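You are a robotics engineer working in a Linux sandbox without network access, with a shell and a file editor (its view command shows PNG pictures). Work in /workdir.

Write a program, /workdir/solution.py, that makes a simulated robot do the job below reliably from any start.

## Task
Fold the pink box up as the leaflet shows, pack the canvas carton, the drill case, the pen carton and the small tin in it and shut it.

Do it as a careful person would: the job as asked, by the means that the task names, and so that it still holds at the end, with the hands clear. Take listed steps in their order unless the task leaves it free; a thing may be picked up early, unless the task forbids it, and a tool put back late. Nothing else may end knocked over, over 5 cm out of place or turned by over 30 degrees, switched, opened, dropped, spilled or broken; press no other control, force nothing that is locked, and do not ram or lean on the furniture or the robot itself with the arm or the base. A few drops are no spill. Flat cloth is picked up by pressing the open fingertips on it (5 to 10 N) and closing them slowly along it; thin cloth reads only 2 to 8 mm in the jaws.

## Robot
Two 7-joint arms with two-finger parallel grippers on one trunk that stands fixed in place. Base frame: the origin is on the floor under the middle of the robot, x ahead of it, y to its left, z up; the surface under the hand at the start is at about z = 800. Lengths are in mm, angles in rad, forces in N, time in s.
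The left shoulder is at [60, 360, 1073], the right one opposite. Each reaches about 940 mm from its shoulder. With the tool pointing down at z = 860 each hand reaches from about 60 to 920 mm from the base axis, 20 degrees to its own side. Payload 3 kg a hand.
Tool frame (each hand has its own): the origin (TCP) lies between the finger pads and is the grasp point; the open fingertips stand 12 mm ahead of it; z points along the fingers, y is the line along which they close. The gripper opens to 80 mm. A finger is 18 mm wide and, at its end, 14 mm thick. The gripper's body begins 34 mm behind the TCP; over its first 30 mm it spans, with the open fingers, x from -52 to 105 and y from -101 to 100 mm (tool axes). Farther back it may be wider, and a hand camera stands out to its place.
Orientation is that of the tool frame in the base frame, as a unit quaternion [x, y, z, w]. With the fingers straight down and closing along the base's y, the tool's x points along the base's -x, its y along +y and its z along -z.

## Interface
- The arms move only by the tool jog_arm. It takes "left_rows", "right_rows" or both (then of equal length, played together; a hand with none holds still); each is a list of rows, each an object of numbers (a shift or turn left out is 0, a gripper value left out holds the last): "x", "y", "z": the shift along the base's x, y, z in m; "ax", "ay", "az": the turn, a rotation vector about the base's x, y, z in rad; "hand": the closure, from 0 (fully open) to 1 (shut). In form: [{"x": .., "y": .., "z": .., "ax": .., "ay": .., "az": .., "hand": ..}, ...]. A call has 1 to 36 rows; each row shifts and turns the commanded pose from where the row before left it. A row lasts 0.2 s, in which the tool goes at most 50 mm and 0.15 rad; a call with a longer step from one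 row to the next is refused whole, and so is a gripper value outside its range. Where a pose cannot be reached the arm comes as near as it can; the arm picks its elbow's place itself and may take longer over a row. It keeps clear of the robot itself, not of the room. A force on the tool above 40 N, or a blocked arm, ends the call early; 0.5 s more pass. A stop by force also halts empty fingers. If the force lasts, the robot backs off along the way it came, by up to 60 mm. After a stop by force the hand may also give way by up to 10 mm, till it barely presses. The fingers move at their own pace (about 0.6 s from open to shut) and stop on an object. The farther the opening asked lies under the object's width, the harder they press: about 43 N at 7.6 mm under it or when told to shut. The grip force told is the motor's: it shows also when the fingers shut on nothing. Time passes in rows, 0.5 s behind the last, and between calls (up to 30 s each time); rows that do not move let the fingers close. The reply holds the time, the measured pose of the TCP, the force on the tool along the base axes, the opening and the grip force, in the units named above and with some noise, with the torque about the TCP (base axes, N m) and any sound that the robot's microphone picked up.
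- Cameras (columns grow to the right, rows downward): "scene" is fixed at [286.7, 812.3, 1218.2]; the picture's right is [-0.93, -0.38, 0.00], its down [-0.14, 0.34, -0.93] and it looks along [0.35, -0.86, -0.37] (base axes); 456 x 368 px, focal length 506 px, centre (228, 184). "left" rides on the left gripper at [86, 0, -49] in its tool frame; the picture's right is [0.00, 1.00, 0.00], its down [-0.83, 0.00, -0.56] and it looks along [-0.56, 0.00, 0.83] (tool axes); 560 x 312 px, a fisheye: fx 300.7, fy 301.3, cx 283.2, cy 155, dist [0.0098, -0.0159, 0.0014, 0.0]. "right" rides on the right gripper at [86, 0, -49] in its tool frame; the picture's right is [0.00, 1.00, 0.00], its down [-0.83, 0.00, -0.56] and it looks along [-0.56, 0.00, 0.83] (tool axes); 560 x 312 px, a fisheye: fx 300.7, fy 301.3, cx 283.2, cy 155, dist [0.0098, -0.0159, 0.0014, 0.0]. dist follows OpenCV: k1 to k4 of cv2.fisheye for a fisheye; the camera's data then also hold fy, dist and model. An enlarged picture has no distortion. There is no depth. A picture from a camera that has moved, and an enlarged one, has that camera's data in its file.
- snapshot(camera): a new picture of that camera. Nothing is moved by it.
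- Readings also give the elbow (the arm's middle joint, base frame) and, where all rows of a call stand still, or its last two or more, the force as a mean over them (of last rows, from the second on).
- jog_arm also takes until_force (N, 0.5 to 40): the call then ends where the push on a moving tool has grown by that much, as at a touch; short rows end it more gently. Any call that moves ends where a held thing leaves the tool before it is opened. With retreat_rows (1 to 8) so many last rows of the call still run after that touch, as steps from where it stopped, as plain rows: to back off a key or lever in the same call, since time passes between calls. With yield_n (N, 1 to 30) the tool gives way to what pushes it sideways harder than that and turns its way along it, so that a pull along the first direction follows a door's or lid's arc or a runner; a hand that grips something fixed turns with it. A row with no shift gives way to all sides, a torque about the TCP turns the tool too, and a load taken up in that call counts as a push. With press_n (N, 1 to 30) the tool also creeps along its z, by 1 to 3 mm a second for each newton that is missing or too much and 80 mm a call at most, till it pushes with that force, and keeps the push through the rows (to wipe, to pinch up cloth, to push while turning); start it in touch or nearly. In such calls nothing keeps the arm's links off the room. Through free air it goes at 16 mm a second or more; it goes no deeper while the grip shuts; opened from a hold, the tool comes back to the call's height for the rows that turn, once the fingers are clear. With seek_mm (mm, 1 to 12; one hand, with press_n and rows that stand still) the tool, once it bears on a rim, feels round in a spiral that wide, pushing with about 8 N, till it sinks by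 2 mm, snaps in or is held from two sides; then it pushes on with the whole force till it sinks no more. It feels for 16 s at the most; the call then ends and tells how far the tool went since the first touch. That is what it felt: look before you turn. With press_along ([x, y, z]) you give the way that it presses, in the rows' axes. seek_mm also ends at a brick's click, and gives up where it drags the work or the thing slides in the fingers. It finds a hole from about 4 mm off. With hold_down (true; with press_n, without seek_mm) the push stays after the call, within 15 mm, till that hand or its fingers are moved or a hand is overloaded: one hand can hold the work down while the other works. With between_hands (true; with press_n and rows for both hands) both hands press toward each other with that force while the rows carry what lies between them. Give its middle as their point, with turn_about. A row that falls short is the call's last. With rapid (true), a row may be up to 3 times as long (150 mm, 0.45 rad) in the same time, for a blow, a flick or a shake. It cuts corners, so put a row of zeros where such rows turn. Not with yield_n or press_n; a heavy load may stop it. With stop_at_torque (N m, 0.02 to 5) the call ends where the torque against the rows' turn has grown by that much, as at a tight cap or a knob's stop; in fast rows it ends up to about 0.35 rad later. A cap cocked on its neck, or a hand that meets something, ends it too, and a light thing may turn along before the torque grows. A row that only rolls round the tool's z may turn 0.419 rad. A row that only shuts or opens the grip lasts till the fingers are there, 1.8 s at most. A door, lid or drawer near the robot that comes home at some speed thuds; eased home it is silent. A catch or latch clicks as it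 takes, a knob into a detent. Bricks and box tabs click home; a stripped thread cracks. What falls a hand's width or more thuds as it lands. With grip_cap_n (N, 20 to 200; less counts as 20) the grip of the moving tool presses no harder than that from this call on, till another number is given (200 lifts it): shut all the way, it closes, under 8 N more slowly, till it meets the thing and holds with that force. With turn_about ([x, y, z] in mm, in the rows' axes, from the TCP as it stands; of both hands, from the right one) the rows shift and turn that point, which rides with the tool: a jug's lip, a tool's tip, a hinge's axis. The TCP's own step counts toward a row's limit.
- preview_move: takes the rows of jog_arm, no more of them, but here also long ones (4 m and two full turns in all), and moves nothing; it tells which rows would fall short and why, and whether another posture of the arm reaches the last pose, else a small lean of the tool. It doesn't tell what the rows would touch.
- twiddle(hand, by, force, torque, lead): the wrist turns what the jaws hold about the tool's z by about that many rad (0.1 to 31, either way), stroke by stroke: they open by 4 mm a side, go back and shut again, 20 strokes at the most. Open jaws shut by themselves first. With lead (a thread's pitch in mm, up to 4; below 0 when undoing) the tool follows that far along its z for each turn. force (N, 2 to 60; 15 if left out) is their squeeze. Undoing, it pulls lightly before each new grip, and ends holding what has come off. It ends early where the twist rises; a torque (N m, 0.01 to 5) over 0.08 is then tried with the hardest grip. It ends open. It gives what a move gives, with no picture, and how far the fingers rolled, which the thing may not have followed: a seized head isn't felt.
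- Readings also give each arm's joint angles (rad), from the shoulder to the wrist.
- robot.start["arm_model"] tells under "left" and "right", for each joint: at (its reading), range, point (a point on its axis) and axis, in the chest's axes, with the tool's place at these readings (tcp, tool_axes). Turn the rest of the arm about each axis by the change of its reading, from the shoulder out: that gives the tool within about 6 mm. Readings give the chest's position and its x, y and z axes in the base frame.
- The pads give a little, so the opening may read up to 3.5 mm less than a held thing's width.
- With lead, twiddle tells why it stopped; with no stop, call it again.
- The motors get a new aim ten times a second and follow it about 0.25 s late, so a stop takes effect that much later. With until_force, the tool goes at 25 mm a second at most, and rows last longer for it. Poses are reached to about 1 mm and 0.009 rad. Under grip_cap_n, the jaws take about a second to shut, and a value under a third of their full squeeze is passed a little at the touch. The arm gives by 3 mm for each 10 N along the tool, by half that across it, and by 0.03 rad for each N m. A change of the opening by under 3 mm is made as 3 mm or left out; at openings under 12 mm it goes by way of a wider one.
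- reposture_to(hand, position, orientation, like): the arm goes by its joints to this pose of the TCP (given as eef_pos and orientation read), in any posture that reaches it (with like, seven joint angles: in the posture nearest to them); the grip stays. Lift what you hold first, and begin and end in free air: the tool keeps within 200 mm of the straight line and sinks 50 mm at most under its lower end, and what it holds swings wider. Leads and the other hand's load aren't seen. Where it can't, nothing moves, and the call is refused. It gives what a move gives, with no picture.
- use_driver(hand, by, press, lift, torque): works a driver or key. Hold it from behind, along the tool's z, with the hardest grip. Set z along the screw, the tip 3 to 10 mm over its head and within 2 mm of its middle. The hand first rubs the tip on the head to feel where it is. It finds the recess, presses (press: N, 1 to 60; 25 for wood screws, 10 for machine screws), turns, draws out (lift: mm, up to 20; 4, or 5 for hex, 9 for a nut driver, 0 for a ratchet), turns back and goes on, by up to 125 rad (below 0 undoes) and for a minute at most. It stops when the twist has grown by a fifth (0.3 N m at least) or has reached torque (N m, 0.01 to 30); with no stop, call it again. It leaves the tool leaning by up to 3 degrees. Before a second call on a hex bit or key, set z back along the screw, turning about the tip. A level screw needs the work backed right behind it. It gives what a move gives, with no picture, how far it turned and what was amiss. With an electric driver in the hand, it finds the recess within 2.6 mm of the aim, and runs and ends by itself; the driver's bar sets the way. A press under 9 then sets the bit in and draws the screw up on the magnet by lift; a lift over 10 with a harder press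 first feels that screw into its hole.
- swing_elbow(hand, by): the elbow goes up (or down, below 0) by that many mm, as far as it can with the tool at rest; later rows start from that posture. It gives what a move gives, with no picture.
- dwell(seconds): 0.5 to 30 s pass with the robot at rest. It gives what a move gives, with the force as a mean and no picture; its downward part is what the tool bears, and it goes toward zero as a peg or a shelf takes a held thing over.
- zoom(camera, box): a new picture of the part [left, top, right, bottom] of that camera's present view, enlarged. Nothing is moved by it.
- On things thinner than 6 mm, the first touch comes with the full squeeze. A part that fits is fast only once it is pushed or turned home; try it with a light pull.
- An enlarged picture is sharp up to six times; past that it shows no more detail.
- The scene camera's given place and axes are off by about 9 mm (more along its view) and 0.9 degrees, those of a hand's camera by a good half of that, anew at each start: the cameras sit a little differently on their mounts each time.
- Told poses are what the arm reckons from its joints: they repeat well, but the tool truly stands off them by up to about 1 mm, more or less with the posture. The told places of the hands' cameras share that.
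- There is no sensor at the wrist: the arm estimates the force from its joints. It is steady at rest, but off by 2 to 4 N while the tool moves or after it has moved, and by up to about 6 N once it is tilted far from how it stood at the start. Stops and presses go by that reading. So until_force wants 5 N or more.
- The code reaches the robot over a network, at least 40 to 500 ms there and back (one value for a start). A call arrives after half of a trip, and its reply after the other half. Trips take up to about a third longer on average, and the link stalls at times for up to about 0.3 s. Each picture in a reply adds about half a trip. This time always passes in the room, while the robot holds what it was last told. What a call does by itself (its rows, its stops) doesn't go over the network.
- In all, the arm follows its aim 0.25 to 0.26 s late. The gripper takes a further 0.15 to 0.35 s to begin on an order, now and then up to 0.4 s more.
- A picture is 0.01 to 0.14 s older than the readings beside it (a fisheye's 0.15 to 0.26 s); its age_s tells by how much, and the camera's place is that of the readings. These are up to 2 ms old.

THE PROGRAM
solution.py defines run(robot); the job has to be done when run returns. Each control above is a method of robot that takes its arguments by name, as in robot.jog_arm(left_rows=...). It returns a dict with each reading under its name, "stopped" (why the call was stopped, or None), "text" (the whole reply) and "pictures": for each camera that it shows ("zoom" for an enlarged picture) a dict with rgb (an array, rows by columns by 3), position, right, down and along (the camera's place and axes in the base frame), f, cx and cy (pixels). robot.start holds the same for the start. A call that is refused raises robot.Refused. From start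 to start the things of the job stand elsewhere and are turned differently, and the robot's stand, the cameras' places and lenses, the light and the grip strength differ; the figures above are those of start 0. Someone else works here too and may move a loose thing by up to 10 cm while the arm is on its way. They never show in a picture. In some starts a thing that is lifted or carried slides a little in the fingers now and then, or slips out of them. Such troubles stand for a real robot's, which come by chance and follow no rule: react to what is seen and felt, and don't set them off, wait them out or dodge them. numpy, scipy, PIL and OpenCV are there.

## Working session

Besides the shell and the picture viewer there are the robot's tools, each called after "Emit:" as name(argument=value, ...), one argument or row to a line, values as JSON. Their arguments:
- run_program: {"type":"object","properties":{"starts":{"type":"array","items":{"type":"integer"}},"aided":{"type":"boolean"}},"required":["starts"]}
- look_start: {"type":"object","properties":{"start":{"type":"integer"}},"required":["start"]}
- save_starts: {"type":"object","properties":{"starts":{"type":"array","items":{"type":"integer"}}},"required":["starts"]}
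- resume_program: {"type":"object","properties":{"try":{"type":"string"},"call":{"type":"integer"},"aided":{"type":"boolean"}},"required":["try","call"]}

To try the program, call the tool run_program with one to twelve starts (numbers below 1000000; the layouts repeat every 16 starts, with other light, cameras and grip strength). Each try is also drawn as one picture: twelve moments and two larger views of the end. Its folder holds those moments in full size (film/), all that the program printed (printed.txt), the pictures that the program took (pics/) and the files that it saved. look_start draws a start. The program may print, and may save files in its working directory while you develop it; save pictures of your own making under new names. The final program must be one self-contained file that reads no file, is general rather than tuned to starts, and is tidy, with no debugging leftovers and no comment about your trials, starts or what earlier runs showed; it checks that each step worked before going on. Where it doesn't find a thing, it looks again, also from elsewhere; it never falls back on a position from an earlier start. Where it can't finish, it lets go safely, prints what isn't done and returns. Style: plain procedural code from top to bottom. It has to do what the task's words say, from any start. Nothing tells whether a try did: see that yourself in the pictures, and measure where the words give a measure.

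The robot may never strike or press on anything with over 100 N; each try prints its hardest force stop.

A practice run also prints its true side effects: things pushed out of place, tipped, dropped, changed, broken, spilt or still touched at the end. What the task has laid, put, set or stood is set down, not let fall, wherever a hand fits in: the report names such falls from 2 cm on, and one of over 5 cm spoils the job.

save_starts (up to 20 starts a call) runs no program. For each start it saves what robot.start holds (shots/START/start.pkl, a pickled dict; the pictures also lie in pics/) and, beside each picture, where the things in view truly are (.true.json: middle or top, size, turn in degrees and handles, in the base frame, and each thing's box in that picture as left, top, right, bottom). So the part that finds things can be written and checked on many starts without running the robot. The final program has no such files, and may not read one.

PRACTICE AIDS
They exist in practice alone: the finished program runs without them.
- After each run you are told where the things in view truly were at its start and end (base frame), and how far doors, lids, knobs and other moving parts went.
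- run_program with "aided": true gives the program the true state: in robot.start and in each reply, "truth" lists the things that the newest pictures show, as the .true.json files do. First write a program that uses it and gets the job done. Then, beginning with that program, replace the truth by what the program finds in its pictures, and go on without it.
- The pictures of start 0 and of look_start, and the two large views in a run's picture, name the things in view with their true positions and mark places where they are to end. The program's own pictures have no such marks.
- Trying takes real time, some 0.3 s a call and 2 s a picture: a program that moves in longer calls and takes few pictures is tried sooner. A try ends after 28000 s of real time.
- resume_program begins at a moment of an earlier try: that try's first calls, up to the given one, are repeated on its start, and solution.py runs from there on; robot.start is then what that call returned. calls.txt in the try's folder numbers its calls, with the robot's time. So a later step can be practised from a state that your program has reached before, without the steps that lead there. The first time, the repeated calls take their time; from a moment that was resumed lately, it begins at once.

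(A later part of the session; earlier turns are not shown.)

Emit:
run_program(
  starts=[116,117,118,119,120,126],
)

```text
start 116: the program ran to its end; ended at 780 s after 429 calls; force stops 0; side effects: none; picture: runs/078_start116/film.png
truly, at the start (base frame, mm): pink box middle [702.0, -402.0, 801.0], turned -173.0 degrees; canvas carton middle [720.0, 170.0, 810.0], turned -93.0 degrees; pink box inside top [702.0, -403.0, 803.0], turned -173.0 degrees; drill case middle [734.0, 14.0, 810.0], turned -87.0 degrees; pen carton middle [642.0, 65.0, 809.0], turned -85.0 degrees; small tin middle [650.0, -81.0, 809.0], turned 101.0 degrees; pink box right front ear middle [571.0, -305.0, 801.0], turned to -0.0 degrees (shut 90.0, open 0.0); pink box right side middle [584.0, -416.0, 801.0], turned to -0.0 degrees (shut 90.0, open 0.0); leaflet middle [894.0, 90.0, 933.0], turned -90.0 degrees; pink box front wall middle [688.0, -289.0, 801.0], turned to -0.0 degrees (shut 90.0, open 0.0); pink box wall top middle [684.0, -260.0, 801.0], turned to -0.0 degrees (shut 90.0, open 0.0); pink box inner wall middle [680.0, -231.0, 801.0], turned to -0.0 degrees (shut 90.0, open 0.0); pink box right back ear middle [598.0, -528.0, 801.0], turned to 0.0 degrees (shut 90.0, open 0.0); pink box back wall middle [716.0, -514.0, 801.0], turned to -0.0 degrees (shut 90.0, open 0.0)
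truly, at the end (base frame, mm): pink box middle [684.0, -265.0, 801.0], turned 180.0 degrees; canvas carton middle [676.0, -269.0, 813.0], turned 90.0 degrees; small tin middle [741.0, -312.0, 812.0], turned -152.0 degrees; pink box right back ear middle [622.0, -348.0, 828.0], turned to 89.5 degrees (shut 90.0, open 0.0); pink box right lid wing middle [597.0, -268.0, 835.0], turned to 90.2 degrees (shut 90.0, open 0.0); pink box back wall middle [684.0, -352.0, 828.0], turned to 87.5 degrees (shut 90.0, open 0.0); pink box right side middle [592.0, -265.0, 828.0], turned to 89.5 degrees (shut 90.0, open 0.0); pink box lid middle [684.0, -272.0, 856.0], turned to 91.5 degrees (shut 90.0, open 0.0); pink box left back ear middle [746.0, -348.0, 828.0], turned to 89.4 degrees (shut 90.0, open 0.0)
truly, parts that move: pink box right front ear turns from 90 (shut) to 0 (open) degrees: -0 at the start, -0 to 172 on the way, 89.6 at the end; pink box right side turns from 90 (shut) to 0 (open) degrees: -0 at the start, -0 to 128.7 on the way, 89.5 at the end; pink box front wall turns from 90 (shut) to 0 (open) degrees: -0 at the start, -0.5 to 90.6 on the way, 89.5 at the end; pink box wall top turns from 90 (shut) to 0 (open) degrees: -0 at the start, -0 to 98.3 on the way, 90.9 at the end; pink box inner wall turns from 90 (shut) to 0 (open) degrees: -0 at the start, -0 to 110 on the way, 88.3 at the end; pink box right back ear turns from 90 (shut) to 0 (open) degrees: 0 at the start, 0 to 172 on the way, 89.5 at the end; pink box back wall turns from 90 (shut) to 0 (open) degrees: -0 at the start, -2.2 to 90.5 on the way, 87.5 at the end; pink box left side turns from 90 (shut) to 0 (open) degrees: 0 at the start, 0 to 129.2 on the way, 89.4 at the end
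The box is folded, packed and shut.

start 117: the program ran to its end; ended at 777 s after 432 calls; force stops 0; side effects: none; picture: runs/078_start117/film.png
truly, at the start (base frame, mm): pink box middle [632.0, -310.0, 801.0], turned 151.0 degrees; canvas carton middle [592.0, 259.0, 810.0], turned -65.0 degrees; pink box inside top [631.0, -311.0, 803.0], turned 151.0 degrees; drill case middle [601.0, 8.0, 810.0], turned -174.0 degrees; pen carton middle [510.0, -56.0, 809.0], turned -81.0 degrees; small tin middle [564.0, 127.0, 809.0], turned -22.0 degrees; pink box right side middle [528.0, -253.0, 801.0], turned to 0.0 degrees (shut 90.0, open 0.0); pink box right back ear middle [474.0, -352.0, 801.0], turned to 0.0 degrees (shut 90.0, open 0.0); pink box back wall middle [577.0, -409.0, 801.0], turned to -0.0 degrees (shut 90.0, open 0.0); pink box right front ear middle [582.0, -154.0, 801.0], turned to -0.0 degrees (shut 90.0, open 0.0); pink box front wall middle [686.0, -210.0, 801.0], turned to -0.0 degrees (shut 90.0, open 0.0); pink box right lid wing middle [429.0, -455.0, 801.0], turned to 0.0 degrees (shut 90.0, open 0.0); pink box wall top middle [701.0, -184.0, 801.0], turned to -0.0 degrees (shut 90.0, open 0.0); pink box lid middle [525.0, -504.0, 801.0], turned to -0.0 degrees (shut 90.0, open 0.0); pink box left side middle [735.0, -367.0, 801.0], turned to -0.0 degrees (shut 90.0, open 0.0); pink box inner wall middle [715.0, -158.0, 801.0], turned to -0.0 degrees (shut 90.0, open 0.0)
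truly, at the end (base frame, mm): canvas carton middle [575.0, -289.0, 813.0], turned 88.0 degrees; pink box right back ear middle [520.0, -364.0, 828.0], turned to 89.5 degrees (shut 90.0, open 0.0); pink box back wall middle [582.0, -370.0, 828.0], turned to 88.0 degrees (shut 90.0, open 0.0); pink box right lid wing middle [498.0, -284.0, 833.0], turned to 91.8 degrees (shut 90.0, open 0.0); pink box lid middle [584.0, -289.0, 854.0], turned to 92.7 degrees (shut 90.0, open 0.0); pink box right side middle [493.0, -280.0, 828.0], turned to 89.6 degrees (shut 90.0, open 0.0); pink box left side middle [676.0, -285.0, 828.0], turned to 89.4 degrees (shut 90.0, open 0.0); pink box wall top middle [587.0, -199.0, 854.0], turned to 91.6 degrees (shut 90.0, open 0.0); pink box inner wall middle [587.0, -203.0, 828.0], turned to 87.7 degrees (shut 90.0, open 0.0); pink box front wall middle [587.0, -196.0, 828.0], turned to 89.5 degrees (shut 90.0, open 0.0)
truly, parts that move: pink box right side turns from 90 (shut) to 0 (open) degrees: 0 at the start, 0 to 128.1 on the way, 89.6 at the end; pink box right back ear turns from 90 (shut) to 0 (open) degrees: 0 at the start, 0 to 171.9 on the way, 89.5 at the end; pink box back wall turns from 90 (shut) to 0 (open) degrees: -0 at the start, -1.8 to 90.5 on the way, 88 at the end; pink box right front ear turns from 90 (shut) to 0 (open) degrees: -0 at the start, -0 to 171.9 on the way, 89.6 at the end; pink box front wall turns from 90 (shut) to 0 (open) degrees: -0 at the start, -0.3 to 90.5 on the way, 89.5 at the end; pink box right lid wing turns from 90 (shut) to 0 (open) degrees: 0 at the start, 0 to 172 on the way, 91.8 at the end; pink box wall top turns from 90 (shut) to 0 (open) degrees: -0 at the start, -0.4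 to 98.2 on the way, 91.6 at the end; pink box lid turns from 90 (shut) to 0 (open) degrees: -0 at the start, -3 to 92.7 on the way, 92.7 at the end
The box is folded, packed and shut.

start 118: the program ran to its end; ended at 618 s after 383 calls; force stops 1, the hardest at 45 N; side effects: none; picture: runs/078_start118/film.png
truly, at the start (base frame, mm): pink box middle [691.0, -343.0, 801.0], turned -169.0 degrees; canvas carton middle [623.0, 249.0, 810.0], turned 102.0 degrees; pink box inside top [691.0, -345.0, 803.0], turned -169.0 degrees; drill case middle [591.0, -86.0, 810.0], turned -158.0 degrees; pen carton middle [511.0, 146.0, 809.0], turned -94.0 degrees; small tin middle [607.0, 16.0, 809.0], turned -122.0 degrees; pink box right side middle [575.0, -365.0, 801.0], turned to 0.0 degrees (shut 90.0, open 0.0); pink box right front ear middle [554.0, -255.0, 801.0], turned to -0.0 degrees (shut 90.0, open 0.0); leaflet middle [794.0, 147.0, 933.0], turned -90.0 degrees; pink box right back ear middle [596.0, -476.0, 801.0], turned to 0.0 degrees (shut 90.0, open 0.0); pink box front wall middle [670.0, -232.0, 801.0], turned to -0.0 degrees (shut 90.0, open 0.0); pink box wall top middle [664.0, -203.0, 801.0], turned to -0.0 degrees (shut 90.0, open 0.0); pink box inner wall middle [658.0, -174.0, 801.0], turned to -0.0 degrees (shut 90.0, open 0.0); pink box back wall middle [712.0, -455.0, 801.0], turned to -0.0 degrees (shut 90.0, open 0.0); pink box right lid wing middle [627.0, -584.0, 801.0], turned to 0.0 degrees (shut 90.0, open 0.0); pink box left side middle [807.0, -321.0, 801.0], turned to 0.0 degrees (shut 90.0, open 0.0)
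truly, at the end (base frame, mm): pink box middle [586.0, -287.0, 802.0], turned 179.0 degrees; canvas carton middle [623.0, 249.0, 810.0], turned 102.0 degrees; pink box inside top [585.0, -288.0, 803.0], turned 179.0 degrees; drill case middle [636.0, -263.0, 813.0], turned 89.0 degrees; pen carton middle [554.0, -169.0, 844.0], turned -91.0 degrees; small tin middle [642.0, -337.0, 813.0], turned -64.0 degrees; pink box right lid wing middle [494.0, -509.0, 822.0], turned to 91.4 degrees (shut 90.0, open 0.0); pink box right back ear middle [521.0, -369.0, 828.0], turned to 88.2 degrees (shut 90.0, open 0.0); pink box lid flap middle [578.0, -600.0, 821.0], turned to 61.7 degrees (shut 90.0, open 0.0); pink box lid middle [580.0, -508.0, 801.0], turned to 0.0 degrees (shut 90.0, open 0.0); pink box back wall middle [583.0, -400.0, 801.0], turned to -0.0 degrees (shut 90.0, open 0.0); pink box left lid wing middle [667.0, -513.0, 822.0], turned to 91.1 degrees (shut 90.0, open 0.0); pink box right side middle [494.0, -284.0, 828.0], turned to 89.6 degrees (shut 90.0, open 0.0); pink box left back ear middle [646.0, -373.0, 828.0], turned to 86.8 degrees (shut 90.0, open 0.0); pink box wall top middle [588.0, -203.0, 854.0], turned to 93.3 degrees (shut 90.0, open 0.0); pink box left side middle [677.0, -289.0, 828.0], turned to 89.7 degrees (shut 90.0, open 0.0)
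truly, parts that move: pink box right side turns from 90 (shut) to 0 (open) degrees: 0 at the start, 0 to 126.2 on the way, 89.6 at the end; pink box right front ear turns from 90 (shut) to 0 (open) degrees: -0 at the start, -0 to 172 on the way, 89.6 at the end; pink box right back ear turns from 90 (shut) to 0 (open) degrees: 0 at the start, 0 to 171.7 on the way, 88.2 at the end; pink box front wall turns from 90 (shut) to 0 (open) degrees: -0 at the start, -0.4 to 90.5 on the way, 89.5 at the end; pink box wall top turns from 90 (shut) to 0 (open) degrees: -0 at the start, -0.6 to 98.5 on the way, 93.3 at the end; pink box inner wall turns from 90 (shut) to 0 (open) degrees: -0 at the start, -0.5 to 110.5 on the way, 85.9 at the end; pink box back wall turns from 90 (shut) to 0 (open) degrees: -0 at the start, -2.5 to 1.3 on the way, -0 at the end; pink box right lid wing turns from 90 (shut) to 0 (open) degrees: 0 at the start, 0 to 172 on the way, 91.4 at the end
pack the drill case: stopped in row 4 (right hand): the held thing left the tool; the commanded pose is now the measured one
pack the pen carton: stopped in row 10 (right hand): the held thing left the tool; the commanded pose is now the measured one
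Stopped: stopped in row 3 (right hand): the force on the tool passed its limit at 45 N (the readings are from after the stop); the commanded pose is now the measured one.  Not done: pack the four things; shut the lid.

start 119: the program ran to its end; ended at 690 s after 405 calls; force stops 0; side effects: none; picture: runs/078_start119/film.png
truly, at the start (base frame, mm): pink box middle [677.0, -290.0, 801.0], turned -165.0 degrees; canvas carton middle [631.0, 155.0, 810.0], turned 85.0 degrees; pink box inside top [678.0, -292.0, 803.0], turned -165.0 degrees; drill case middle [538.0, 24.0, 810.0], turned 75.0 degrees; pen carton middle [552.0, 236.0, 809.0], turned 96.0 degrees; small tin middle [651.0, 6.0, 809.0], turned 42.0 degrees; pink box right side middle [563.0, -321.0, 801.0], turned to 0.0 degrees (shut 90.0, open 0.0); pink box right front ear middle [534.0, -212.0, 801.0], turned to -0.0 degrees (shut 90.0, open 0.0); leaflet middle [800.0, 185.0, 933.0], turned -90.0 degrees; pink box right back ear middle [592.0, -429.0, 801.0], turned to 0.0 degrees (shut 90.0, open 0.0); pink box front wall middle [648.0, -181.0, 801.0], turned to -0.0 degrees (shut 90.0, open 0.0); pink box wall top middle [641.0, -152.0, 801.0], turned to -0.0 degrees (shut 90.0, open 0.0); pink box inner wall middle [633.0, -123.0, 801.0], turned to -0.0 degrees (shut 90.0, open 0.0); pink box back wall middle [706.0, -400.0, 801.0], turned to -0.0 degrees (shut 90.0, open 0.0); pink box right lid wing middle [631.0, -535.0, 801.0], turned to 0.0 degrees (shut 90.0, open 0.0); pink box left side middle [792.0, -260.0, 801.0], turned to 0.0 degrees (shut 90.0, open 0.0)
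truly, at the end (base frame, mm): pink box middle [583.0, -268.0, 801.0], turned 179.0 degrees; canvas carton middle [576.0, -275.0, 813.0], turned 89.0 degrees; pink box inside top [583.0, -270.0, 803.0], turned 179.0 degrees; drill case middle [640.0, -244.0, 813.0], turned 89.0 degrees; pen carton middle [518.0, -271.0, 812.0], turned 89.0 degrees; small tin middle [642.0, -320.0, 812.0], turned 134.0 degrees; pink box right back ear middle [520.0, -350.0, 828.0], turned to 89.5 degrees (shut 90.0, open 0.0); pink box back wall middle [582.0, -356.0, 828.0], turned to 87.6 degrees (shut 90.0, open 0.0); pink box right lid wing middle [497.0, -270.0, 834.0], turned to 91.7 degrees (shut 90.0, open 0.0); pink box lid middle [583.0, -275.0, 855.0], turned to 92.0 degrees (shut 90.0, open 0.0); pink box left back ear middle [644.0, -352.0, 828.0], turned to 89.4 degrees (shut 90.0, open 0.0); pink box right side middle [492.0, -266.0, 828.0], turned to 89.7 degrees (shut 90.0, open 0.0); pink box left lid wing middle [670.0, -273.0, 834.0], turned to 91.7 degrees (shut 90.0, open 0.0); pink box left side middle [675.0, -270.0, 828.0], turned to 89.3 degrees (shut 90.0, open 0.0); pink box wall top middle [585.0, -184.0, 854.0], turned to 91.3 degrees (shut 90.0, open 0.0); pink box right front ear middle [523.0, -183.0, 828.0], turned to 89.6 degrees (shut 90.0, open 0.0)
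truly, parts that move: pink box right side turns from 90 (shut) to 0 (open) degrees: 0 at the start, 0 to 128.5 on the way, 89.7 at the end; pink box right front ear turns from 90 (shut) to 0 (open) degrees: -0 at the start, -0 to 171.6 on the way, 89.6 at the end; pink box right back ear turns from 90 (shut) to 0 (open) degrees: 0 at the start, 0 to 172 on the way, 89.5 at the end; pink box front wall turns from 90 (shut) to 0 (open) degrees: -0 at the start, -0.4 to 90.5 on the way, 89.5 at the end; pink box wall top turns from 90 (shut) to 0 (open) degrees: -0 at the start, -0.3 to 98.7 on the way, 91.3 at the end; pink box inner wall turns from 90 (shut) to 0 (open) degrees: -0 at the start, -0.2 to 109 on the way, 87.9 at the end; pink box back wall turns from 90 (shut) to 0 (open) degrees: -0 at the start, -1.2 to 90.5 on the way, 87.6 at the end; pink box right lid wing turns from 90 (shut) to 0 (open) degrees: 0 at the start, 0 to 172 on the way, 91.7 at the end
The box is folded, packed and shut.

start 120: the program ran to its end; ended at 875 s after 448 calls; force stops 0; side effects: none; picture: runs/078_start120/film.png
truly, at the start (base frame, mm): pink box middle [688.0, -333.0, 801.0], turned 147.0 degrees; canvas carton middle [631.0, 258.0, 810.0], turned 152.0 degrees; pink box inside top [687.0, -334.0, 803.0], turned 147.0 degrees; drill case middle [645.0, -43.0, 810.0], turned 134.0 degrees; pen carton middle [576.0, 110.0, 809.0], turned -86.0 degrees; small tin middle [651.0, 65.0, 809.0], turned -171.0 degrees; pink box right side middle [589.0, -268.0, 801.0], turned to 0.0 degrees (shut 90.0, open 0.0); pink box right back ear middle [527.0, -362.0, 801.0], turned to 0.0 degrees (shut 90.0, open 0.0); pink box right front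 ear middle [651.0, -174.0, 801.0], turned to -0.0 degrees (shut 90.0, open 0.0); pink box back wall middle [626.0, -428.0, 801.0], turned to -0.0 degrees (shut 90.0, open 0.0); pink box front wall middle [750.0, -238.0, 801.0], turned to -0.0 degrees (shut 90.0, open 0.0); pink box wall top middle [766.0, -213.0, 801.0], turned to -0.0 degrees (shut 90.0, open 0.0); leaflet middle [831.0, 106.0, 933.0], turned -85.0 degrees; pink box right lid wing middle [475.0, -462.0, 801.0], turned to 0.0 degrees (shut 90.0, open 0.0); pink box inner wall middle [782.0, -188.0, 801.0], turned to -0.0 degrees (shut 90.0, open 0.0); pink box lid middle [567.0, -518.0, 801.0], turned to -0.0 degrees (shut 90.0, open 0.0)
truly, at the end (base frame, mm): pink box middle [631.0, -265.0, 801.0], turned 179.0 degrees; canvas carton middle [622.0, -269.0, 813.0], turned -91.0 degrees; small tin middle [690.0, -317.0, 812.0], turned -115.0 degrees; pink box right back ear middle [568.0, -348.0, 828.0], turned to 89.5 degrees (shut 90.0, open 0.0); pink box back wall middle [630.0, -353.0, 828.0], turned to 87.6 degrees (shut 90.0, open 0.0); pink box right lid wing middle [545.0, -268.0, 834.0], turned to 92.0 degrees (shut 90.0, open 0.0); pink box right side middle [540.0, -264.0, 828.0], turned to 89.8 degrees (shut 90.0, open 0.0); pink box lid middle [631.0, -272.0, 854.0], turned to 92.5 degrees (shut 90.0, open 0.0); pink box left back ear middle [693.0, -349.0, 828.0], turned to 89.5 degrees (shut 90.0, open 0.0); pink box left lid wing middle [718.0, -270.0, 834.0], turned to 91.9 degrees (shut 90.0, open 0.0); pink box wall top middle [632.0, -182.0, 854.0], turned to 91.2 degrees (shut 90.0, open 0.0); pink box lid flap middle [632.0, -190.0, 832.0], turned to 87.3 degrees (shut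 90.0, open 0.0); pink box left side middle [723.0, -266.0, 828.0], turned to 89.3 degrees (shut 90.0, open 0.0); pink box inner wall middle [632.0, -185.0, 828.0], turned to 88.1 degrees (shut 90.0, open 0.0)
truly, parts that move: pink box right side turns from 90 (shut) to 0 (open) degrees: 0 at the start, 0 to 127.6 on the way, 89.8 at the end; pink box right back ear turns from 90 (shut) to 0 (open) degrees: 0 at the start, 0 to 172 on the way, 89.5 at the end; pink box right front ear turns from 90 (shut) to 0 (open) degrees: -0 at the start, -0 to 171.9 on the way, 89.6 at the end; pink box back wall turns from 90 (shut) to 0 (open) degrees: -0 at the start, -2.5 to 90.5 on the way, 87.6 at the end; pink box front wall turns from 90 (shut) to 0 (open) degrees: -0 at the start, -0.5 to 90.6 on the way, 89.5 at the end; pink box wall top turns from 90 (shut) to 0 (open) degrees: -0 at the start, -0.1 to 99 on the way, 91.2 at the end; pink box right lid wing turns from 90 (shut) to 0 (open) degrees: 0 at the start, 0 to 172 on the way, 92 at the end; pink box inner wall turns from 90 (shut) to 0 (open) degrees: -0 at the start, -0 to 109.1 on the way, 88.1 at the end
The box is folded, packed and shut.

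start 126: the program ran to its end; ended at 785 s after 456 calls; force stops 0; side effects: none; picture: runs/078_start126/film.png
truly, at the start (base frame, mm): pink box middle [692.0, -353.0, 801.0], turned 160.0 degrees; canvas carton middle [629.0, 250.0, 810.0], turned 89.0 degrees; pink box inside top [692.0, -355.0, 803.0], turned 160.0 degrees; drill case middle [542.0, 28.0, 810.0], turned -104.0 degrees; pen carton middle [657.0, -50.0, 809.0], turned -88.0 degrees; small tin middle [545.0, 157.0, 809.0], turned -130.0 degrees; pink box right side middle [581.0, -313.0, 801.0], turned to 0.0 degrees (shut 90.0, open 0.0); pink box right back ear middle [543.0, -420.0, 801.0], turned to 0.0 degrees (shut 90.0, open 0.0); pink box right front ear middle [619.0, -208.0, 801.0], turned to -0.0 degrees (shut 90.0, open 0.0); leaflet middle [794.0, 136.0, 933.0], turned -91.0 degrees; pink box back wall middle [654.0, -460.0, 801.0], turned to -0.0 degrees (shut 90.0, open 0.0); pink box front wall middle [730.0, -247.0, 801.0], turned to -0.0 degrees (shut 90.0, open 0.0); pink box right lid wing middle [515.0, -529.0, 801.0], turned to 0.0 degrees (shut 90.0, open 0.0); pink box wall top middle [740.0, -218.0, 801.0], turned to -0.0 degrees (shut 90.0, open 0.0); pink box inner wall middle [750.0, -191.0, 801.0], turned to -0.0 degrees (shut 90.0, open 0.0); pink box lid middle [618.0, -562.0, 801.0], turned to 0.0 degrees (shut 90.0, open 0.0)
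truly, at the end (base frame, mm): canvas carton middle [579.0, -282.0, 813.0], turned -90.0 degrees; pink box right back ear middle [524.0, -358.0, 828.0], turned to 89.5 degrees (shut 90.0, open 0.0); pink box back wall middle [586.0, -363.0, 828.0], turned to 87.5 degrees (shut 90.0, open 0.0); pink box right lid wing middle [500.0, -278.0, 836.0], turned to 91.5 degrees (shut 90.0, open 0.0); pink box lid middle [587.0, -282.0, 856.0], turned to 91.3 degrees (shut 90.0, open 0.0); pink box right side middle [495.0, -275.0, 828.0], turned to 89.5 degrees (shut 90.0, open 0.0); pink box left back ear middle [649.0, -359.0, 828.0], turned to 89.4 degrees (shut 90.0, open 0.0); pink box wall top middle [587.0, -192.0, 854.0], turned to 91.1 degrees (shut 90.0, open 0.0); pink box left side middle [678.0, -275.0, 828.0], turned to 89.3 degrees (shut 90.0, open 0.0); pink box lid flap middle [587.0, -200.0, 836.0], turned to 88.3 degrees (shut 90.0, open 0.0); pink box inner wall middle [587.0, -195.0, 828.0], turned to 88.1 degrees (shut 90.0, open 0.0); pink box front wall middle [587.0, -188.0, 828.0], turned to 89.5 degrees (shut 90.0, open 0.0)
truly, parts that move: pink box right side turns from 90 (shut) to 0 (open) degrees: 0 at the start, 0 to 126.5 on the way, 89.5 at the end; pink box right back ear turns from 90 (shut) to 0 (open) degrees: 0 at the start, 0 to 172 on the way, 89.5 at the end; pink box right front ear turns from 90 (shut) to 0 (open) degrees: -0 at the start, -0 to 171.9 on the way, 89.6 at the end; pink box back wall turns from 90 (shut) to 0 (open) degrees: -0 at the start, -2.6 to 90.5 on the way, 87.5 at the end; pink box front wall turns from 90 (shut) to 0 (open) degrees: -0 at the start, -0.4 to 90.6 on the way, 89.5 at the end; pink box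 right lid wing turns from 90 (shut) to 0 (open) degrees: 0 at the start, 0 to 172 on the way, 91.5 at the end; pink box wall top turns from 90 (shut) to 0 (open) degrees: -0 at the start, -0.5 to 97.2 on the way, 91.1 at the end; pink box inner wall turns from 90 (shut) to 0 (open) degrees: -0 at the start, -0.4 to 109.4 on the way, 88.1 at the end
The box is folded, packed and shut.
```

View /workdir/runs/078_start118/film.png

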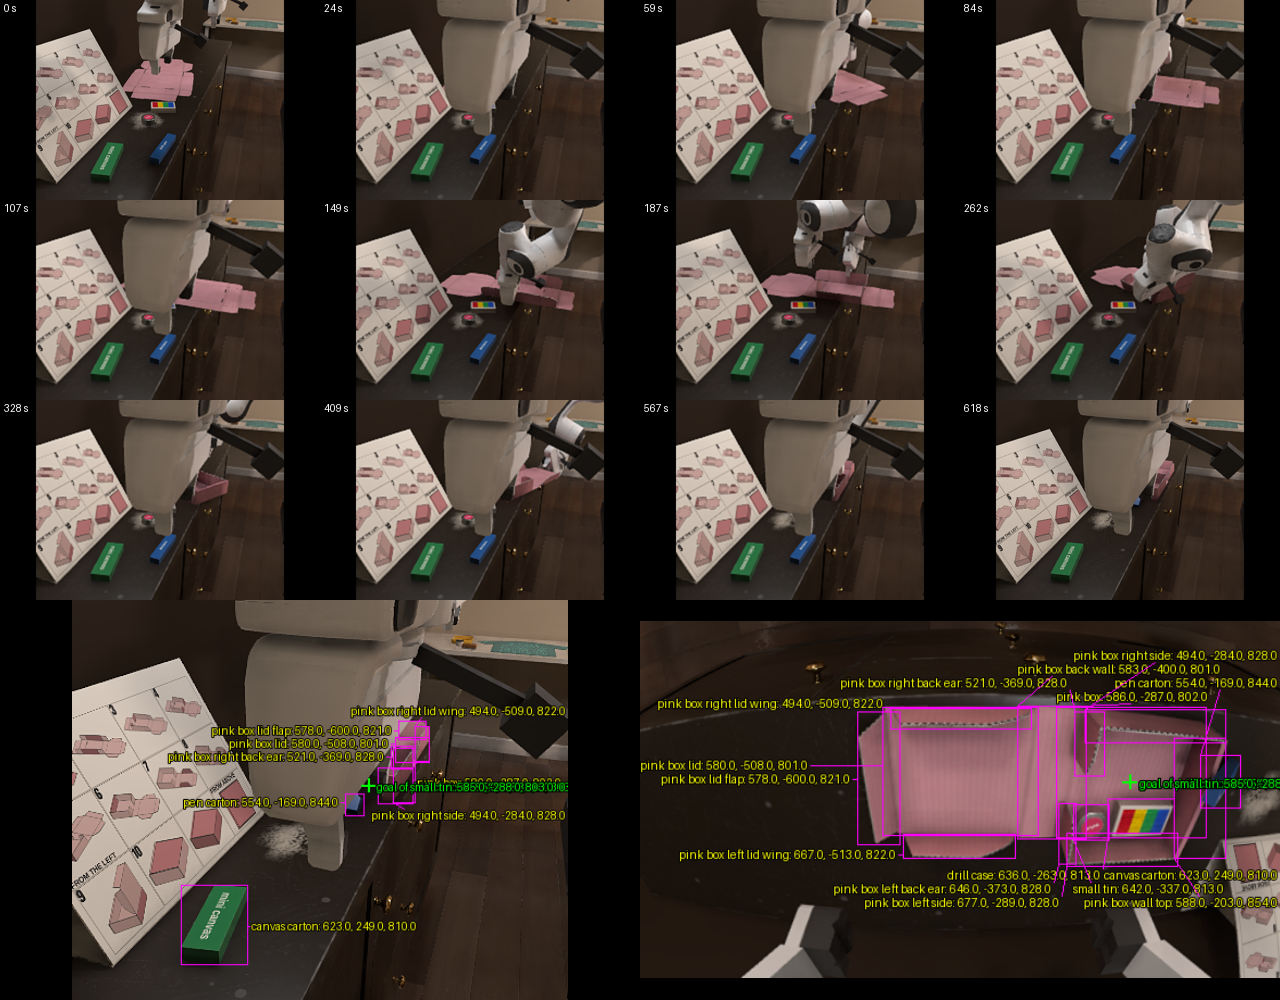

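```bash
cd /workdir; tail -75 runs/078_start118/calls.txt | cut -c1-170; ls runs/078_start118/pics | tail -14; grep -n "^ITEMS" -B12 -A14 src/b_model.py src/c_vision.py src/d_find.py | cut -c1-160
```

```text
309 502.5 s jog_arm
310 502.6 s snapshot
311 506.1 s jog_arm
312 506.2 s snapshot
313 507.7 s jog_arm
314 509.4 s jog_arm
315 511.1 s jog_arm
316 512.3 s jog_arm
317 519.1 s jog_arm
318 521.7 s jog_arm
319 522.9 s jog_arm
320 524.6 s jog_arm
321 526.1 s jog_arm
322 526.9 s jog_arm
323 527.9 s jog_arm
324 529.3 s jog_arm
325 530.0 s jog_arm
326 531.5 s jog_arm
327 533.2 s jog_arm
328 534.4 s jog_arm
329 537.4 s jog_arm
330 537.5 s snapshot
331 540.5 s jog_arm
332 540.6 s snapshot
333 542.8 s jog_arm
334 542.9 s snapshot
335 544.3 s jog_arm
336 545.9 s jog_arm
337 547.5 s jog_arm
338 548.7 s jog_arm
339 552.3 s jog_arm
340 555.5 s jog_arm
341 556.6 s jog_arm
342 558.4 s jog_arm
343 559.6 s jog_arm
344 560.4 s jog_arm
345 561.4 s jog_arm
346 562.8 s jog_arm
347 563.5 s jog_arm
348 565.0 s jog_arm
349 566.8 s jog_arm
350 567.9 s jog_arm
351 570.9 s jog_arm
352 571.0 s snapshot
353 574.2 s jog_arm
354 574.2 s snapshot
355 577.2 s jog_arm
356 577.3 s snapshot
357 578.8 s jog_arm
358 580.3 s jog_arm
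359 582.0 s jog_arm
360 583.2 s jog_arm
361 586.1 s jog_arm
362 588.6 s jog_arm
363 589.8 s jog_arm
364 590.7 s jog_arm
365 593.7 s jog_arm
366 593.8 s snapshot
367 595.4 s jog_arm
368 595.5 s snapshot
369 597.1 s jog_arm
370 597.2 s snapshot
371 600.5 s jog_arm
372 601.6 s jog_arm
373 602.4 s jog_arm
374 603.7 s jog_arm
375 604.7 s jog_arm
376 605.8 s jog_arm
377 606.6 s jog_arm
378 608.6 s jog_arm
379 610.0 s jog_arm
380 611.2 s jog_arm
381 613.1 s jog_arm
382 616.1 s jog_arm
383 617.8 s reposture_to
381_right.json
381_right.png
400_right.json
400_right.png
402_right.json
402_right.png
404_right.json
404_right.png
414_right.json
414_right.png
416_right.json
416_right.png
419_right.json
419_right.png
src/d_find.py-1-
src/d_find.py-2-# ---------------------------------------------------------------- finding things in a picture
src/d_find.py-3-
src/d_find.py-4-# seen: the faces that show the thing's colour; edged: those whose edges are sharp enough to measure.
src/d_find.py-5-# slot: where in the box it is let down; shove: how far it is then pushed toward a side wall;
src/d_find.py-6-# grip: how far from its middle it is held; least: the poorest match that counts in the shade of the tray.
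src/d_find.py:7:ITEMS = {
src/d_find.py-8-    'drill case': SimpleNamespace(
src/d_find.py-9-        length=85, width=52, height=20, colour=rainbow, seen=level_face(rectangle(74, 41.5), 20),
src/d_find.py-10-        edged=level_face(rectangle(74, 41.5), 20), slot=(30, 24), shove=23, grip=0, least=0.48),
src/d_find.py-11-    'small tin': SimpleNamespace(
src/d_find.py-12-        length=45, width=45, height=19, colour=crimson, seen=level_face(disc(15.2), 19),
src/d_find.py-13-        edged=level_face(disc(15.2), 19), slot=(33, -50), shove=25, grip=0, least=0.46),
src/d_find.py-14-    'pen carton': SimpleNamespace(
src/d_find.py-15-        length=125, width=26, height=18, colour=blue, seen=carton_faces(125, 26, 18),
src/d_find.py-16-        edged=level_face(rectangle(125, 26), 18), slot=(-43, -4), shove=-23, grip=0, least=0.35),
src/d_find.py-17-    'canvas carton': SimpleNamespace(
src/d_find.py-18-        length=130, width=45, height=20, colour=green, seen=carton_faces(130, 45, 20),
src/d_find.py-19-        edged=carton_faces(130, 45, 20), slot=(-9, -6), shove=0, grip=26, least=0.3),
src/d_find.py-20-}
src/d_find.py-21-
```

```bash
cd /workdir && cat dev/pics.py | head -20; python dev/mont.py v/a.png 3 1 $(ls runs/078_start118/pics/*_right.png | tail -6); sed -n 21,115p src/d_find.py; cat src/c_vision.py
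```

```text
"""pics.py rundir lo hi : contact sheet of the program's pictures"""
import glob,cv2,numpy as np,sys
p=[f for f in sorted(glob.glob(f'/workdir/runs/{sys.argv[1]}*/pics/*.png')) if int(sys.argv[2])<=int(f.split('/')[-1][:3])<=int(sys.argv[3])]
ims=[]
for f in p:
    i=cv2.imread(f); i=np.clip((i/255.)**0.7*255,0,255).astype(np.uint8)
    i=i[:,80:480].copy() if i.shape[:2]==(312,560) else cv2.resize(i,(400,312))
    cv2.putText(i,f.split('/')[-1][:-4],(5,20),0,0.6,(0,255,255),2); ims.append(i)
while len(ims)%4: ims.append(ims[0]*0)
cv2.imwrite('/workdir/v/a.png',np.vstack([np.hstack(ims[i:i+4]) for i in range(0,len(ims),4)]))


def find_item(pic, name, near, reach, z=0., least=0.48):
    """Place and turn of a thing that lies z over the table within reach of a point, or None."""
    item = ITEMS[name]
    state = dict(x=near[0], y=near[1], yaw=0., z=z)
    yaws = np.arange(0, 180, 6) if item.length > item.width else [0.]
    if name == 'drill case':
        stripe = level_face(rectangle(18, 41.5), item.height)
        state, score = search(pic, yellow(pic)[1], lambda _: stripe, state, reach, yaws, item.height, 2)
        if score < 0.45:
            return None
        reach, yaws = (16, 16), state['yaw'] + np.arange(-12, 13, 4)
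    strength, sure = item.colour(pic)
    state, score = search(pic, sure, lambda _: item.seen, state, reach, yaws, item.height, 2)
    if score < least:
        return None
    state, _ = fit([(pic, strength)], lambda _: item.edged, state, dict(x=2, y=2, yaw=3), (4, 3, 3))
    return dict(state, score=score)


def find_table_edge(pics, near):
    """The table's front edge as (x at near's y, slope): the light line that stays put between views."""
    ridges, counts = 0, 0
    for pic in pics:
        grey = np.log(channels(pic).mean(0) + 12)
        free = pic['clear'] * (cv2.dilate(pink(pic)[1], np.ones((7, 7), np.uint8)) < 0.3)
        top, xs, ys = top_view(pic, grey, (near[0] - 190, near[1]), (160, 450), S.table, 2)
        seen = top_view(pic, free.astype(np.float32), (near[0] - 190, near[1]), (160, 450), S.table, 2)[0]
        seen = cv2.erode(seen, np.ones((9, 1), np.uint8), borderValue=0) > 0.9
        top = cv2.blur(top, (9, 1))
        ridge = np.clip(top - np.roll(top, 3, 0), 0, 0.3) + np.clip(top - np.roll(top, -3, 0), -0.05, 0.15)
        ridges, counts = ridges + ridge * seen, counts + seen
    best = (-np.inf, None, None)
    for slope in np.arange(-0.08, 0.081, 0.004):
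        rows = np.clip(np.arange(len(xs))[:, None] + np.round(slope * (ys - near[1]) / 2).astype(int), 0, len(xs) - 1)
        score = np.take_along_axis(ridges, rows, 0).sum(1) / (np.take_along_axis(counts, rows, 0).sum(1) + 150)
        if score.max() > best[0]:
            best = score.max(), xs[np.argmax(score)], slope
    return best


def find_leaflet(pic, edge):
    """The x of the standing leaflet's front foot and the y of its right end, or None."""
    grey = channels(pic).mean(0)
    light = (grey > max(70, 0.55 * np.percentile(grey, 98))) & (pink(pic)[1] < 0.5)
    top, xs, ys = top_view(pic, light * pic['clear'], (edge + 230, 80), (110, 340), S.table, 2)
    top = cv2.morphologyEx((top > 0.5).astype(np.uint8), cv2.MORPH_OPEN, np.ones((3, 3), np.uint8))
    _, labels, stats, _ = cv2.connectedComponentsWithStats(top)
    if len(stats) < 2 or stats[1:, cv2.CC_STAT_WIDTH].max() < 100:
        return None
    sheet = labels == 1 + np.argmax(stats[1:, cv2.CC_STAT_WIDTH])
    foot = np.median(xs[np.argmax(sheet, 0)][sheet.any(0)])
    return foot, ys[sheet[(xs > foot - 4) & (xs < foot + 30)].any(0)].min()


def find_ear(pic, state, name):
    """An ear's angle.  It stands pink on pink, so this is read from the pale cut edge along its top."""
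    lines = cv2.morphologyEx(pink(pic)[0], cv2.MORPH_BLACKHAT, np.ones((7, 7), np.uint8)) * pic['clear']
    lines = cv2.GaussianBlur(lines, (0, 0), 1)
    on_top = np.abs(OUTLINES[name][0][:, 0]) > 132
    nudges = np.array([(u, v) for u in (-1, 0, 1) for v in (-1, 0, 1)])

    def match(angle):
        points = placed_faces(box_faces, {**state, name: angle}, pic['position'])[list(PANELS).index(name)][0]
        return sample(lines, project(pic, points[on_top]) + nudges[:, None]).mean(1).max()

    angle = max(range(121), key=match)
    return float(angle) if match(angle) > 4 else 0.


def find_box(pic, guesses, unknown):
    """Fit the box to a picture, beginning with the likeliest of the states guessed.

    unknown gives for some creases all the angles to be tried; other bent ones may be a little off.
    Returns the state and the share of its outline that fits.
    """
    strength, sure = pink(pic)
    votes = (2 * sure - 1) * pic['clear']
    state = max(guesses, key=lambda guess: np.sum(votes * silhouette(pic, box_faces, guess)))
    loose = [name for name in PANELS if name != 'floor' and state[name] > 10]
    near, score = search(pic, sure, box_faces, state, (18, 18), state['yaw'] + np.arange(-4, 5, 2), 3, 3)
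    if score < 0.8 * pic['clear'][silhouette(pic, box_faces, near) > 0].mean():
        far, far_score = search(pic, sure, box_faces, state, (150, 150), state['yaw'] + np.arange(-45, 46, 3), 3, 4)
        if far_score > score + 0.04:
            near = far
    state = fit([(pic, strength)], box_faces, near, dict(x=5, y=5, yaw=2), (6, 4))[0]
    for _ in range(2 if len(unknown) > 1 else 1):
        for name, angles in unknown.items():
            scores = [np.sum(votes * silhouette(pic, box_faces, {**state, name: a})) - abs(a - state[name])
                      for a in angles]
            state[name] = float(angles[np.argmax(scores)])
    spread = {'x': 5, 'y': 5, 'yaw': 2, **{name: 1.5 for name in loose}, **{name: 5 for name in unknown}}
    return fit([(pic, strength)], box_faces, state, spread, (5, 4, 3))


# ---------------------------------------------------------------- cameras

def camera_pose(pic, mount=None):
    """The camera's place and axes, put right by what is known of its mount."""
    mount = S.mount[pic['hand']] if mount is None else mount
    axes = np.c_[pic['right'], pic['down'], pic['along']]
    return pic['position'] + axes @ mount[:3], axes @ Rotation.from_rotvec(np.radians(mount[3:])).as_matrix()


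def project(pic, points, mount=None):
    place, axes = camera_pose(pic, mount)
    x, y, z = ((np.atleast_2d(points) - place) @ axes).T
    r = np.maximum(np.hypot(x, y), 1e-9)
    t = np.minimum(np.arctan2(r, z), 1.6)
    k = pic['dist']
    scale = t * (1 + k[0] * t ** 2 + k[1] * t ** 4 + k[2] * t ** 6 + k[3] * t ** 8) / r
    return np.c_[pic['cx'] + pic['f'] * x * scale, pic['cy'] + pic['fy'] * y * scale]


def sample(image, pixels):
    pixels = pixels.astype(np.float32)
    return cv2.remap(image, pixels[..., 0], pixels[..., 1], cv2.INTER_LINEAR, borderValue=0)


def fill(image, polygon, value=1):
    cv2.fillPoly(image, [np.round(np.clip(polygon, -4000, 4000) * 8).astype(np.int32)], value, shift=3)


def clear_of_hands(pic):
    """1 where neither hand hides the view."""
    hidden = np.zeros(pic['rgb'].shape[:2], np.uint8)
    for hand in HANDS:
        tcp, axes = measured(hand)
        gap = S.reply[hand + '_gripper_width'] / 2
        parts = [[(x, s * (gap + y), z) for x in (-12, 14) for z, thick in ((17, 17), (-16, 24), (-45, 40))
                  for y in (-2, thick)] for s in (1, -1)]
        if hand != pic['hand']:
            parts.append([(x, y, z) for x in (-35, 35) for y in (-104, 104) for z in (-32, -130)])
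            parts.append([(x, y, z) for x in (-55, 110) for y in (-45, 45) for z in (-32, -220)])
        for part in parts:
            points = tcp + np.array(part) @ axes.T
            if np.min((points - pic['position']) @ pic['along']) > 5:
                fill(hidden, cv2.convexHull(project(pic, points).astype(np.float32))[:, 0])
    return 1 - cv2.dilate(hidden, np.ones((9, 9), np.uint8)).astype(np.float32)


def top_view(pic, image, centre, half, height, pitch):
    """The image as it falls on a level plane; rows run along x and columns along y."""
    xs = centre[0] + np.arange(-half[0], half[0] + 1e-6, pitch)
    ys = centre[1] + np.arange(-half[1], half[1] + 1e-6, pitch)
    x, y = np.meshgrid(xs, ys, indexing='ij')
    pixels = project(pic, np.c_[x.ravel(), y.ravel(), np.full(x.size, height)])
    return sample(image, pixels.reshape(x.shape + (2,))), xs, ys


# ---------------------------------------------------------------- colours

def channels(pic):
    return np.moveaxis(cv2.GaussianBlur(pic['rgb'].astype(np.float32), (0, 0), 0.7), 2, 0)


def ramp(value, low, high):
    return np.clip((value - low) / (high - low), 0, 1)


def closed(sure):
    """Print and specks on a coloured face count as that colour."""
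    sure = cv2.morphologyEx(sure, cv2.MORPH_CLOSE, np.ones((5, 5), np.uint8))
    return np.maximum(sure, binary_fill_holes(sure > 0.5) & (sure <= 0.5))


def pink(pic):
    """Like each colour below: how strong it is at each pixel, and how sure it is to be there (0 to 1)."""
    r, g, b = channels(pic)
    strength = (r - g) + 0.7 * (b - g)
    return strength, ramp(strength, 14, 30) * ramp(strength / (r + 10), 0.10, 0.18) * ramp(b / (r + 1), 0.45, 0.58)


def green(pic):
    r, g, b = channels(pic)
    strength = g - np.maximum(r, b)
    return strength, closed(ramp(strength / (g + 15), 0.04, 0.14))


def blue(pic):
    r, g, b = channels(pic)
    glare = ramp(b, 190, 225) * ramp(b - r, -6, 0)
    return b - 0.8 * r, closed(np.maximum(ramp((b - np.maximum(r, 0.9 * g)) / (b + 15), 0.12, 0.22), glare))


def yellow(pic):
    r, g, b = channels(pic)
    strength = np.minimum(r, g) - b
    return strength, ramp(strength / (r + 30), 0.25, 0.4)


def rainbow(pic):
    rgb = channels(pic)
    strength = 100 * (rgb.max(0) - rgb.min(0)) / (rgb.max(0) + 20)
    return strength, closed(ramp(strength, 28, 42))


def crimson(pic):
    r, g, b = channels(pic)
    strength = 100 * (r - g) / (r + 25)
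    return strength, closed(ramp(strength, 38, 50) * ramp((b - g) / (np.abs(r - g) + 1), 0.0, 0.1))


# ---------------------------------------------------------------- fitting a shape to pictures

def placed_faces(shape, state, eye):
    """The outline of each face on the side that the eye sees: points, outward directions, corner flags."""
    turn, base = rz(state['yaw']), np.array([state['x'], state['y'], S.table + state.get('z', 0)])
    faces = []
    for (points, outward, is_corner), axes, origin, half in shape(state):
        axes, origin = turn @ axes, base + turn @ origin
        origin = origin + axes[:, 2] * half * np.sign((eye - origin) @ axes[:, 2])
        faces.append((origin + points @ axes.T, outward @ axes.T, is_corner))
    return faces


def silhouette(pic, shape, state):
    mask = np.zeros(pic['rgb'].shape[:2], np.uint8)
    for points, _, _ in placed_faces(shape, state, pic['position']):
        fill(mask, project(pic, points))
    return mask


def search(pic, sure, shape, state, reach, yaws, level, pitch):
    """The place and turn, within reach, at which the shape covers its colour best; and how well (0 to 1)."""
    eye = camera_pose(pic)[0]
    height = S.table + state.get('z', 0) + level
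    centre = np.array([state['x'], state['y']])
    shadows = []
    for yaw in yaws:
        faces = placed_faces(shape, dict(state, yaw=yaw), eye)
        shadows.append([(eye + (p - eye) * ((height - eye[2]) / (p[:, 2:] - eye[2])))[:, :2] - centre
                        for p, _, _ in faces])
    n = int(max(np.abs(p).max() for polygons in shadows for p in polygons) / pitch) + 5
    m = np.ceil(np.array(reach) / pitch).astype(int)
    votes, _, _ = top_view(pic, (2 * sure - 1) * pic['clear'], centre, (n + m) * pitch, height, pitch)
    best = (-np.inf, state)
    for yaw, polygons in zip(yaws, shadows):
        mask = np.zeros((2 * n + 1, 2 * n + 1), np.uint8)
        for polygon in polygons:
            fill(mask, polygon[:, ::-1] / pitch + n)
        rim = cv2.dilate(mask, np.ones((9, 9), np.uint8)) - mask
        template = mask.astype(np.float32) - rim * min(1, mask.sum() / rim.sum())
        scores = cv2.matchTemplate(votes, template.astype(np.float32), cv2.TM_CCORR) / np.abs(template).sum()
        i, j = np.unravel_index(np.argmax(scores), scores.shape)
        if scores[i, j] > best[0]:
            x, y = centre + (np.array([i, j]) - m) * pitch
            best = scores[i, j], dict(state, x=x, y=y, yaw=yaw)
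    return best[1], best[0]


def find_edges(pic, strength, shape, state, reach):
    """For the points on the shape's silhouette: which they are, their normals and where the colour ends."""
    faces = placed_faces(shape, state, pic['position'])
    points, outward, is_corner = (np.concatenate(part) for part in zip(*faces))
    pixels = project(pic, points)
    along = np.concatenate([np.roll(p, -1, 0) - p for p, _, _ in faces])
    tangent = project(pic, points + 0.2 * along) - pixels
    normal = tangent[:, ::-1] * [1, -1] / np.maximum(np.linalg.norm(tangent, axis=1), 1e-6)[:, None]
    normal *= np.sign(np.sum(normal * (project(pic, points + outward) - pixels), 1))[:, None]
    steps = np.arange(-reach - 2, reach + 2.01, 0.5)
    lines = pixels[:, None] + steps[None, :, None] * normal[:, None]
    inside = sample(silhouette(pic, shape, state).astype(np.float32), lines)
    edge_on = np.zeros(strength.shape, np.uint8)
    for (rim, out, _), (_, _, _, thickness) in zip(faces, shape(state)):
        if thickness and abs(unit(np.cross(rim[1] - rim[0], out[0])) @ unit(rim.mean(0) - pic['position'])) < 0.16:
            fill(edge_on, project(pic, rim))
    edge_on = sample(cv2.dilate(edge_on, np.ones((3, 3), np.uint8)).astype(np.float32), pixels[:, None])[:, 0] > 0.1
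    usable = (~is_corner & ~edge_on & (sample(pic['clear'], lines).min(1) > 0.9)
              & (inside[:, steps >= 2].max(1) < 0.5) & (inside[:, np.abs(steps + 2.5) < 0.6].min(1) > 0.5))
    profile = sample(strength, lines)
    drop = (profile[:, :-4] - profile[:, 4:])
    peak = np.argmax(drop[:, 2:-2], 1) + 2
    window = np.clip(peak[:, None] + np.arange(-3, 4), 0, drop.shape[1] - 1)
    weight = np.maximum(np.take_along_axis(drop, window, 1), 0) ** 2 + 1e-9
    offset = np.sum(weight * steps[window + 2], 1) / weight.sum(1)
    found = usable & (drop.max(1) > 8)
    return np.flatnonzero(found), normal[found], pixels[found] + offset[found, None] * normal[found], usable.sum()


def fit(views, shape, state, spread, reaches=(8, 4, 3, 3)):
    """Move the shape till its silhouette lies on the colour's edges in all views (picture, strength).

    spread names what may change and by about how much: entries of the state, or the six numbers
    of a camera's mount as (hand, index).  Returns the state and the share of the outline that fits.
    """
    state = dict(state, swell=state.get('swell', 0.))
    spread = dict(spread, swell=0.5)
    names = list(spread)
    sigma = np.array([spread[name] for name in names])

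    def unpack(values):
        trial, mounts = dict(state), {hand: S.mount[hand].copy() for hand in HANDS}
        for name, value in zip(names, values):
            if isinstance(name, tuple):
                mounts[name[0]][name[1]] = value
            else:
                trial[name] = value
        return trial, mounts

    def misses(values):
        trial, mounts = unpack(values)
        parts = []
        for (pic, _), (index, normal, seen, _) in zip(views, edges):
            points = np.concatenate([p for p, _, _ in placed_faces(shape, trial, pic['position'])])[index]
            parts.append(np.sum((project(pic, points, mounts[pic['hand']]) - seen) * normal, 1) + trial['swell'])
        return np.concatenate(parts)

    prior = np.array([S.mount[n[0]][n[1]] if isinstance(n, tuple) else state[n] for n in names], float)
    values = prior.copy()
    for reach in reaches:
        edges = [find_edges(pic, strength, shape, state, reach) for pic, strength in views]
        miss = misses(values)
        slope = np.stack([(misses(values + step) - miss) / 0.05 for step in 0.05 * np.eye(len(names))], 1)
        change = np.zeros(len(names))
        for scale in np.geomspace(reach, reach / 5, 6):
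            weight = 1 / (1 + ((miss + slope @ change) / scale) ** 2) ** 2
            normal_matrix = slope.T @ (slope * weight[:, None]) + np.diag(sigma ** -2.)
            change = -np.linalg.solve(normal_matrix, slope.T @ (weight * miss) + (values - prior) / sigma ** 2)
        values += change
        state, S.mount = unpack(values)
    return state, np.sum(np.abs(miss + slope @ change) < 1.2) / max(20, sum(e[3] for e in edges))
```

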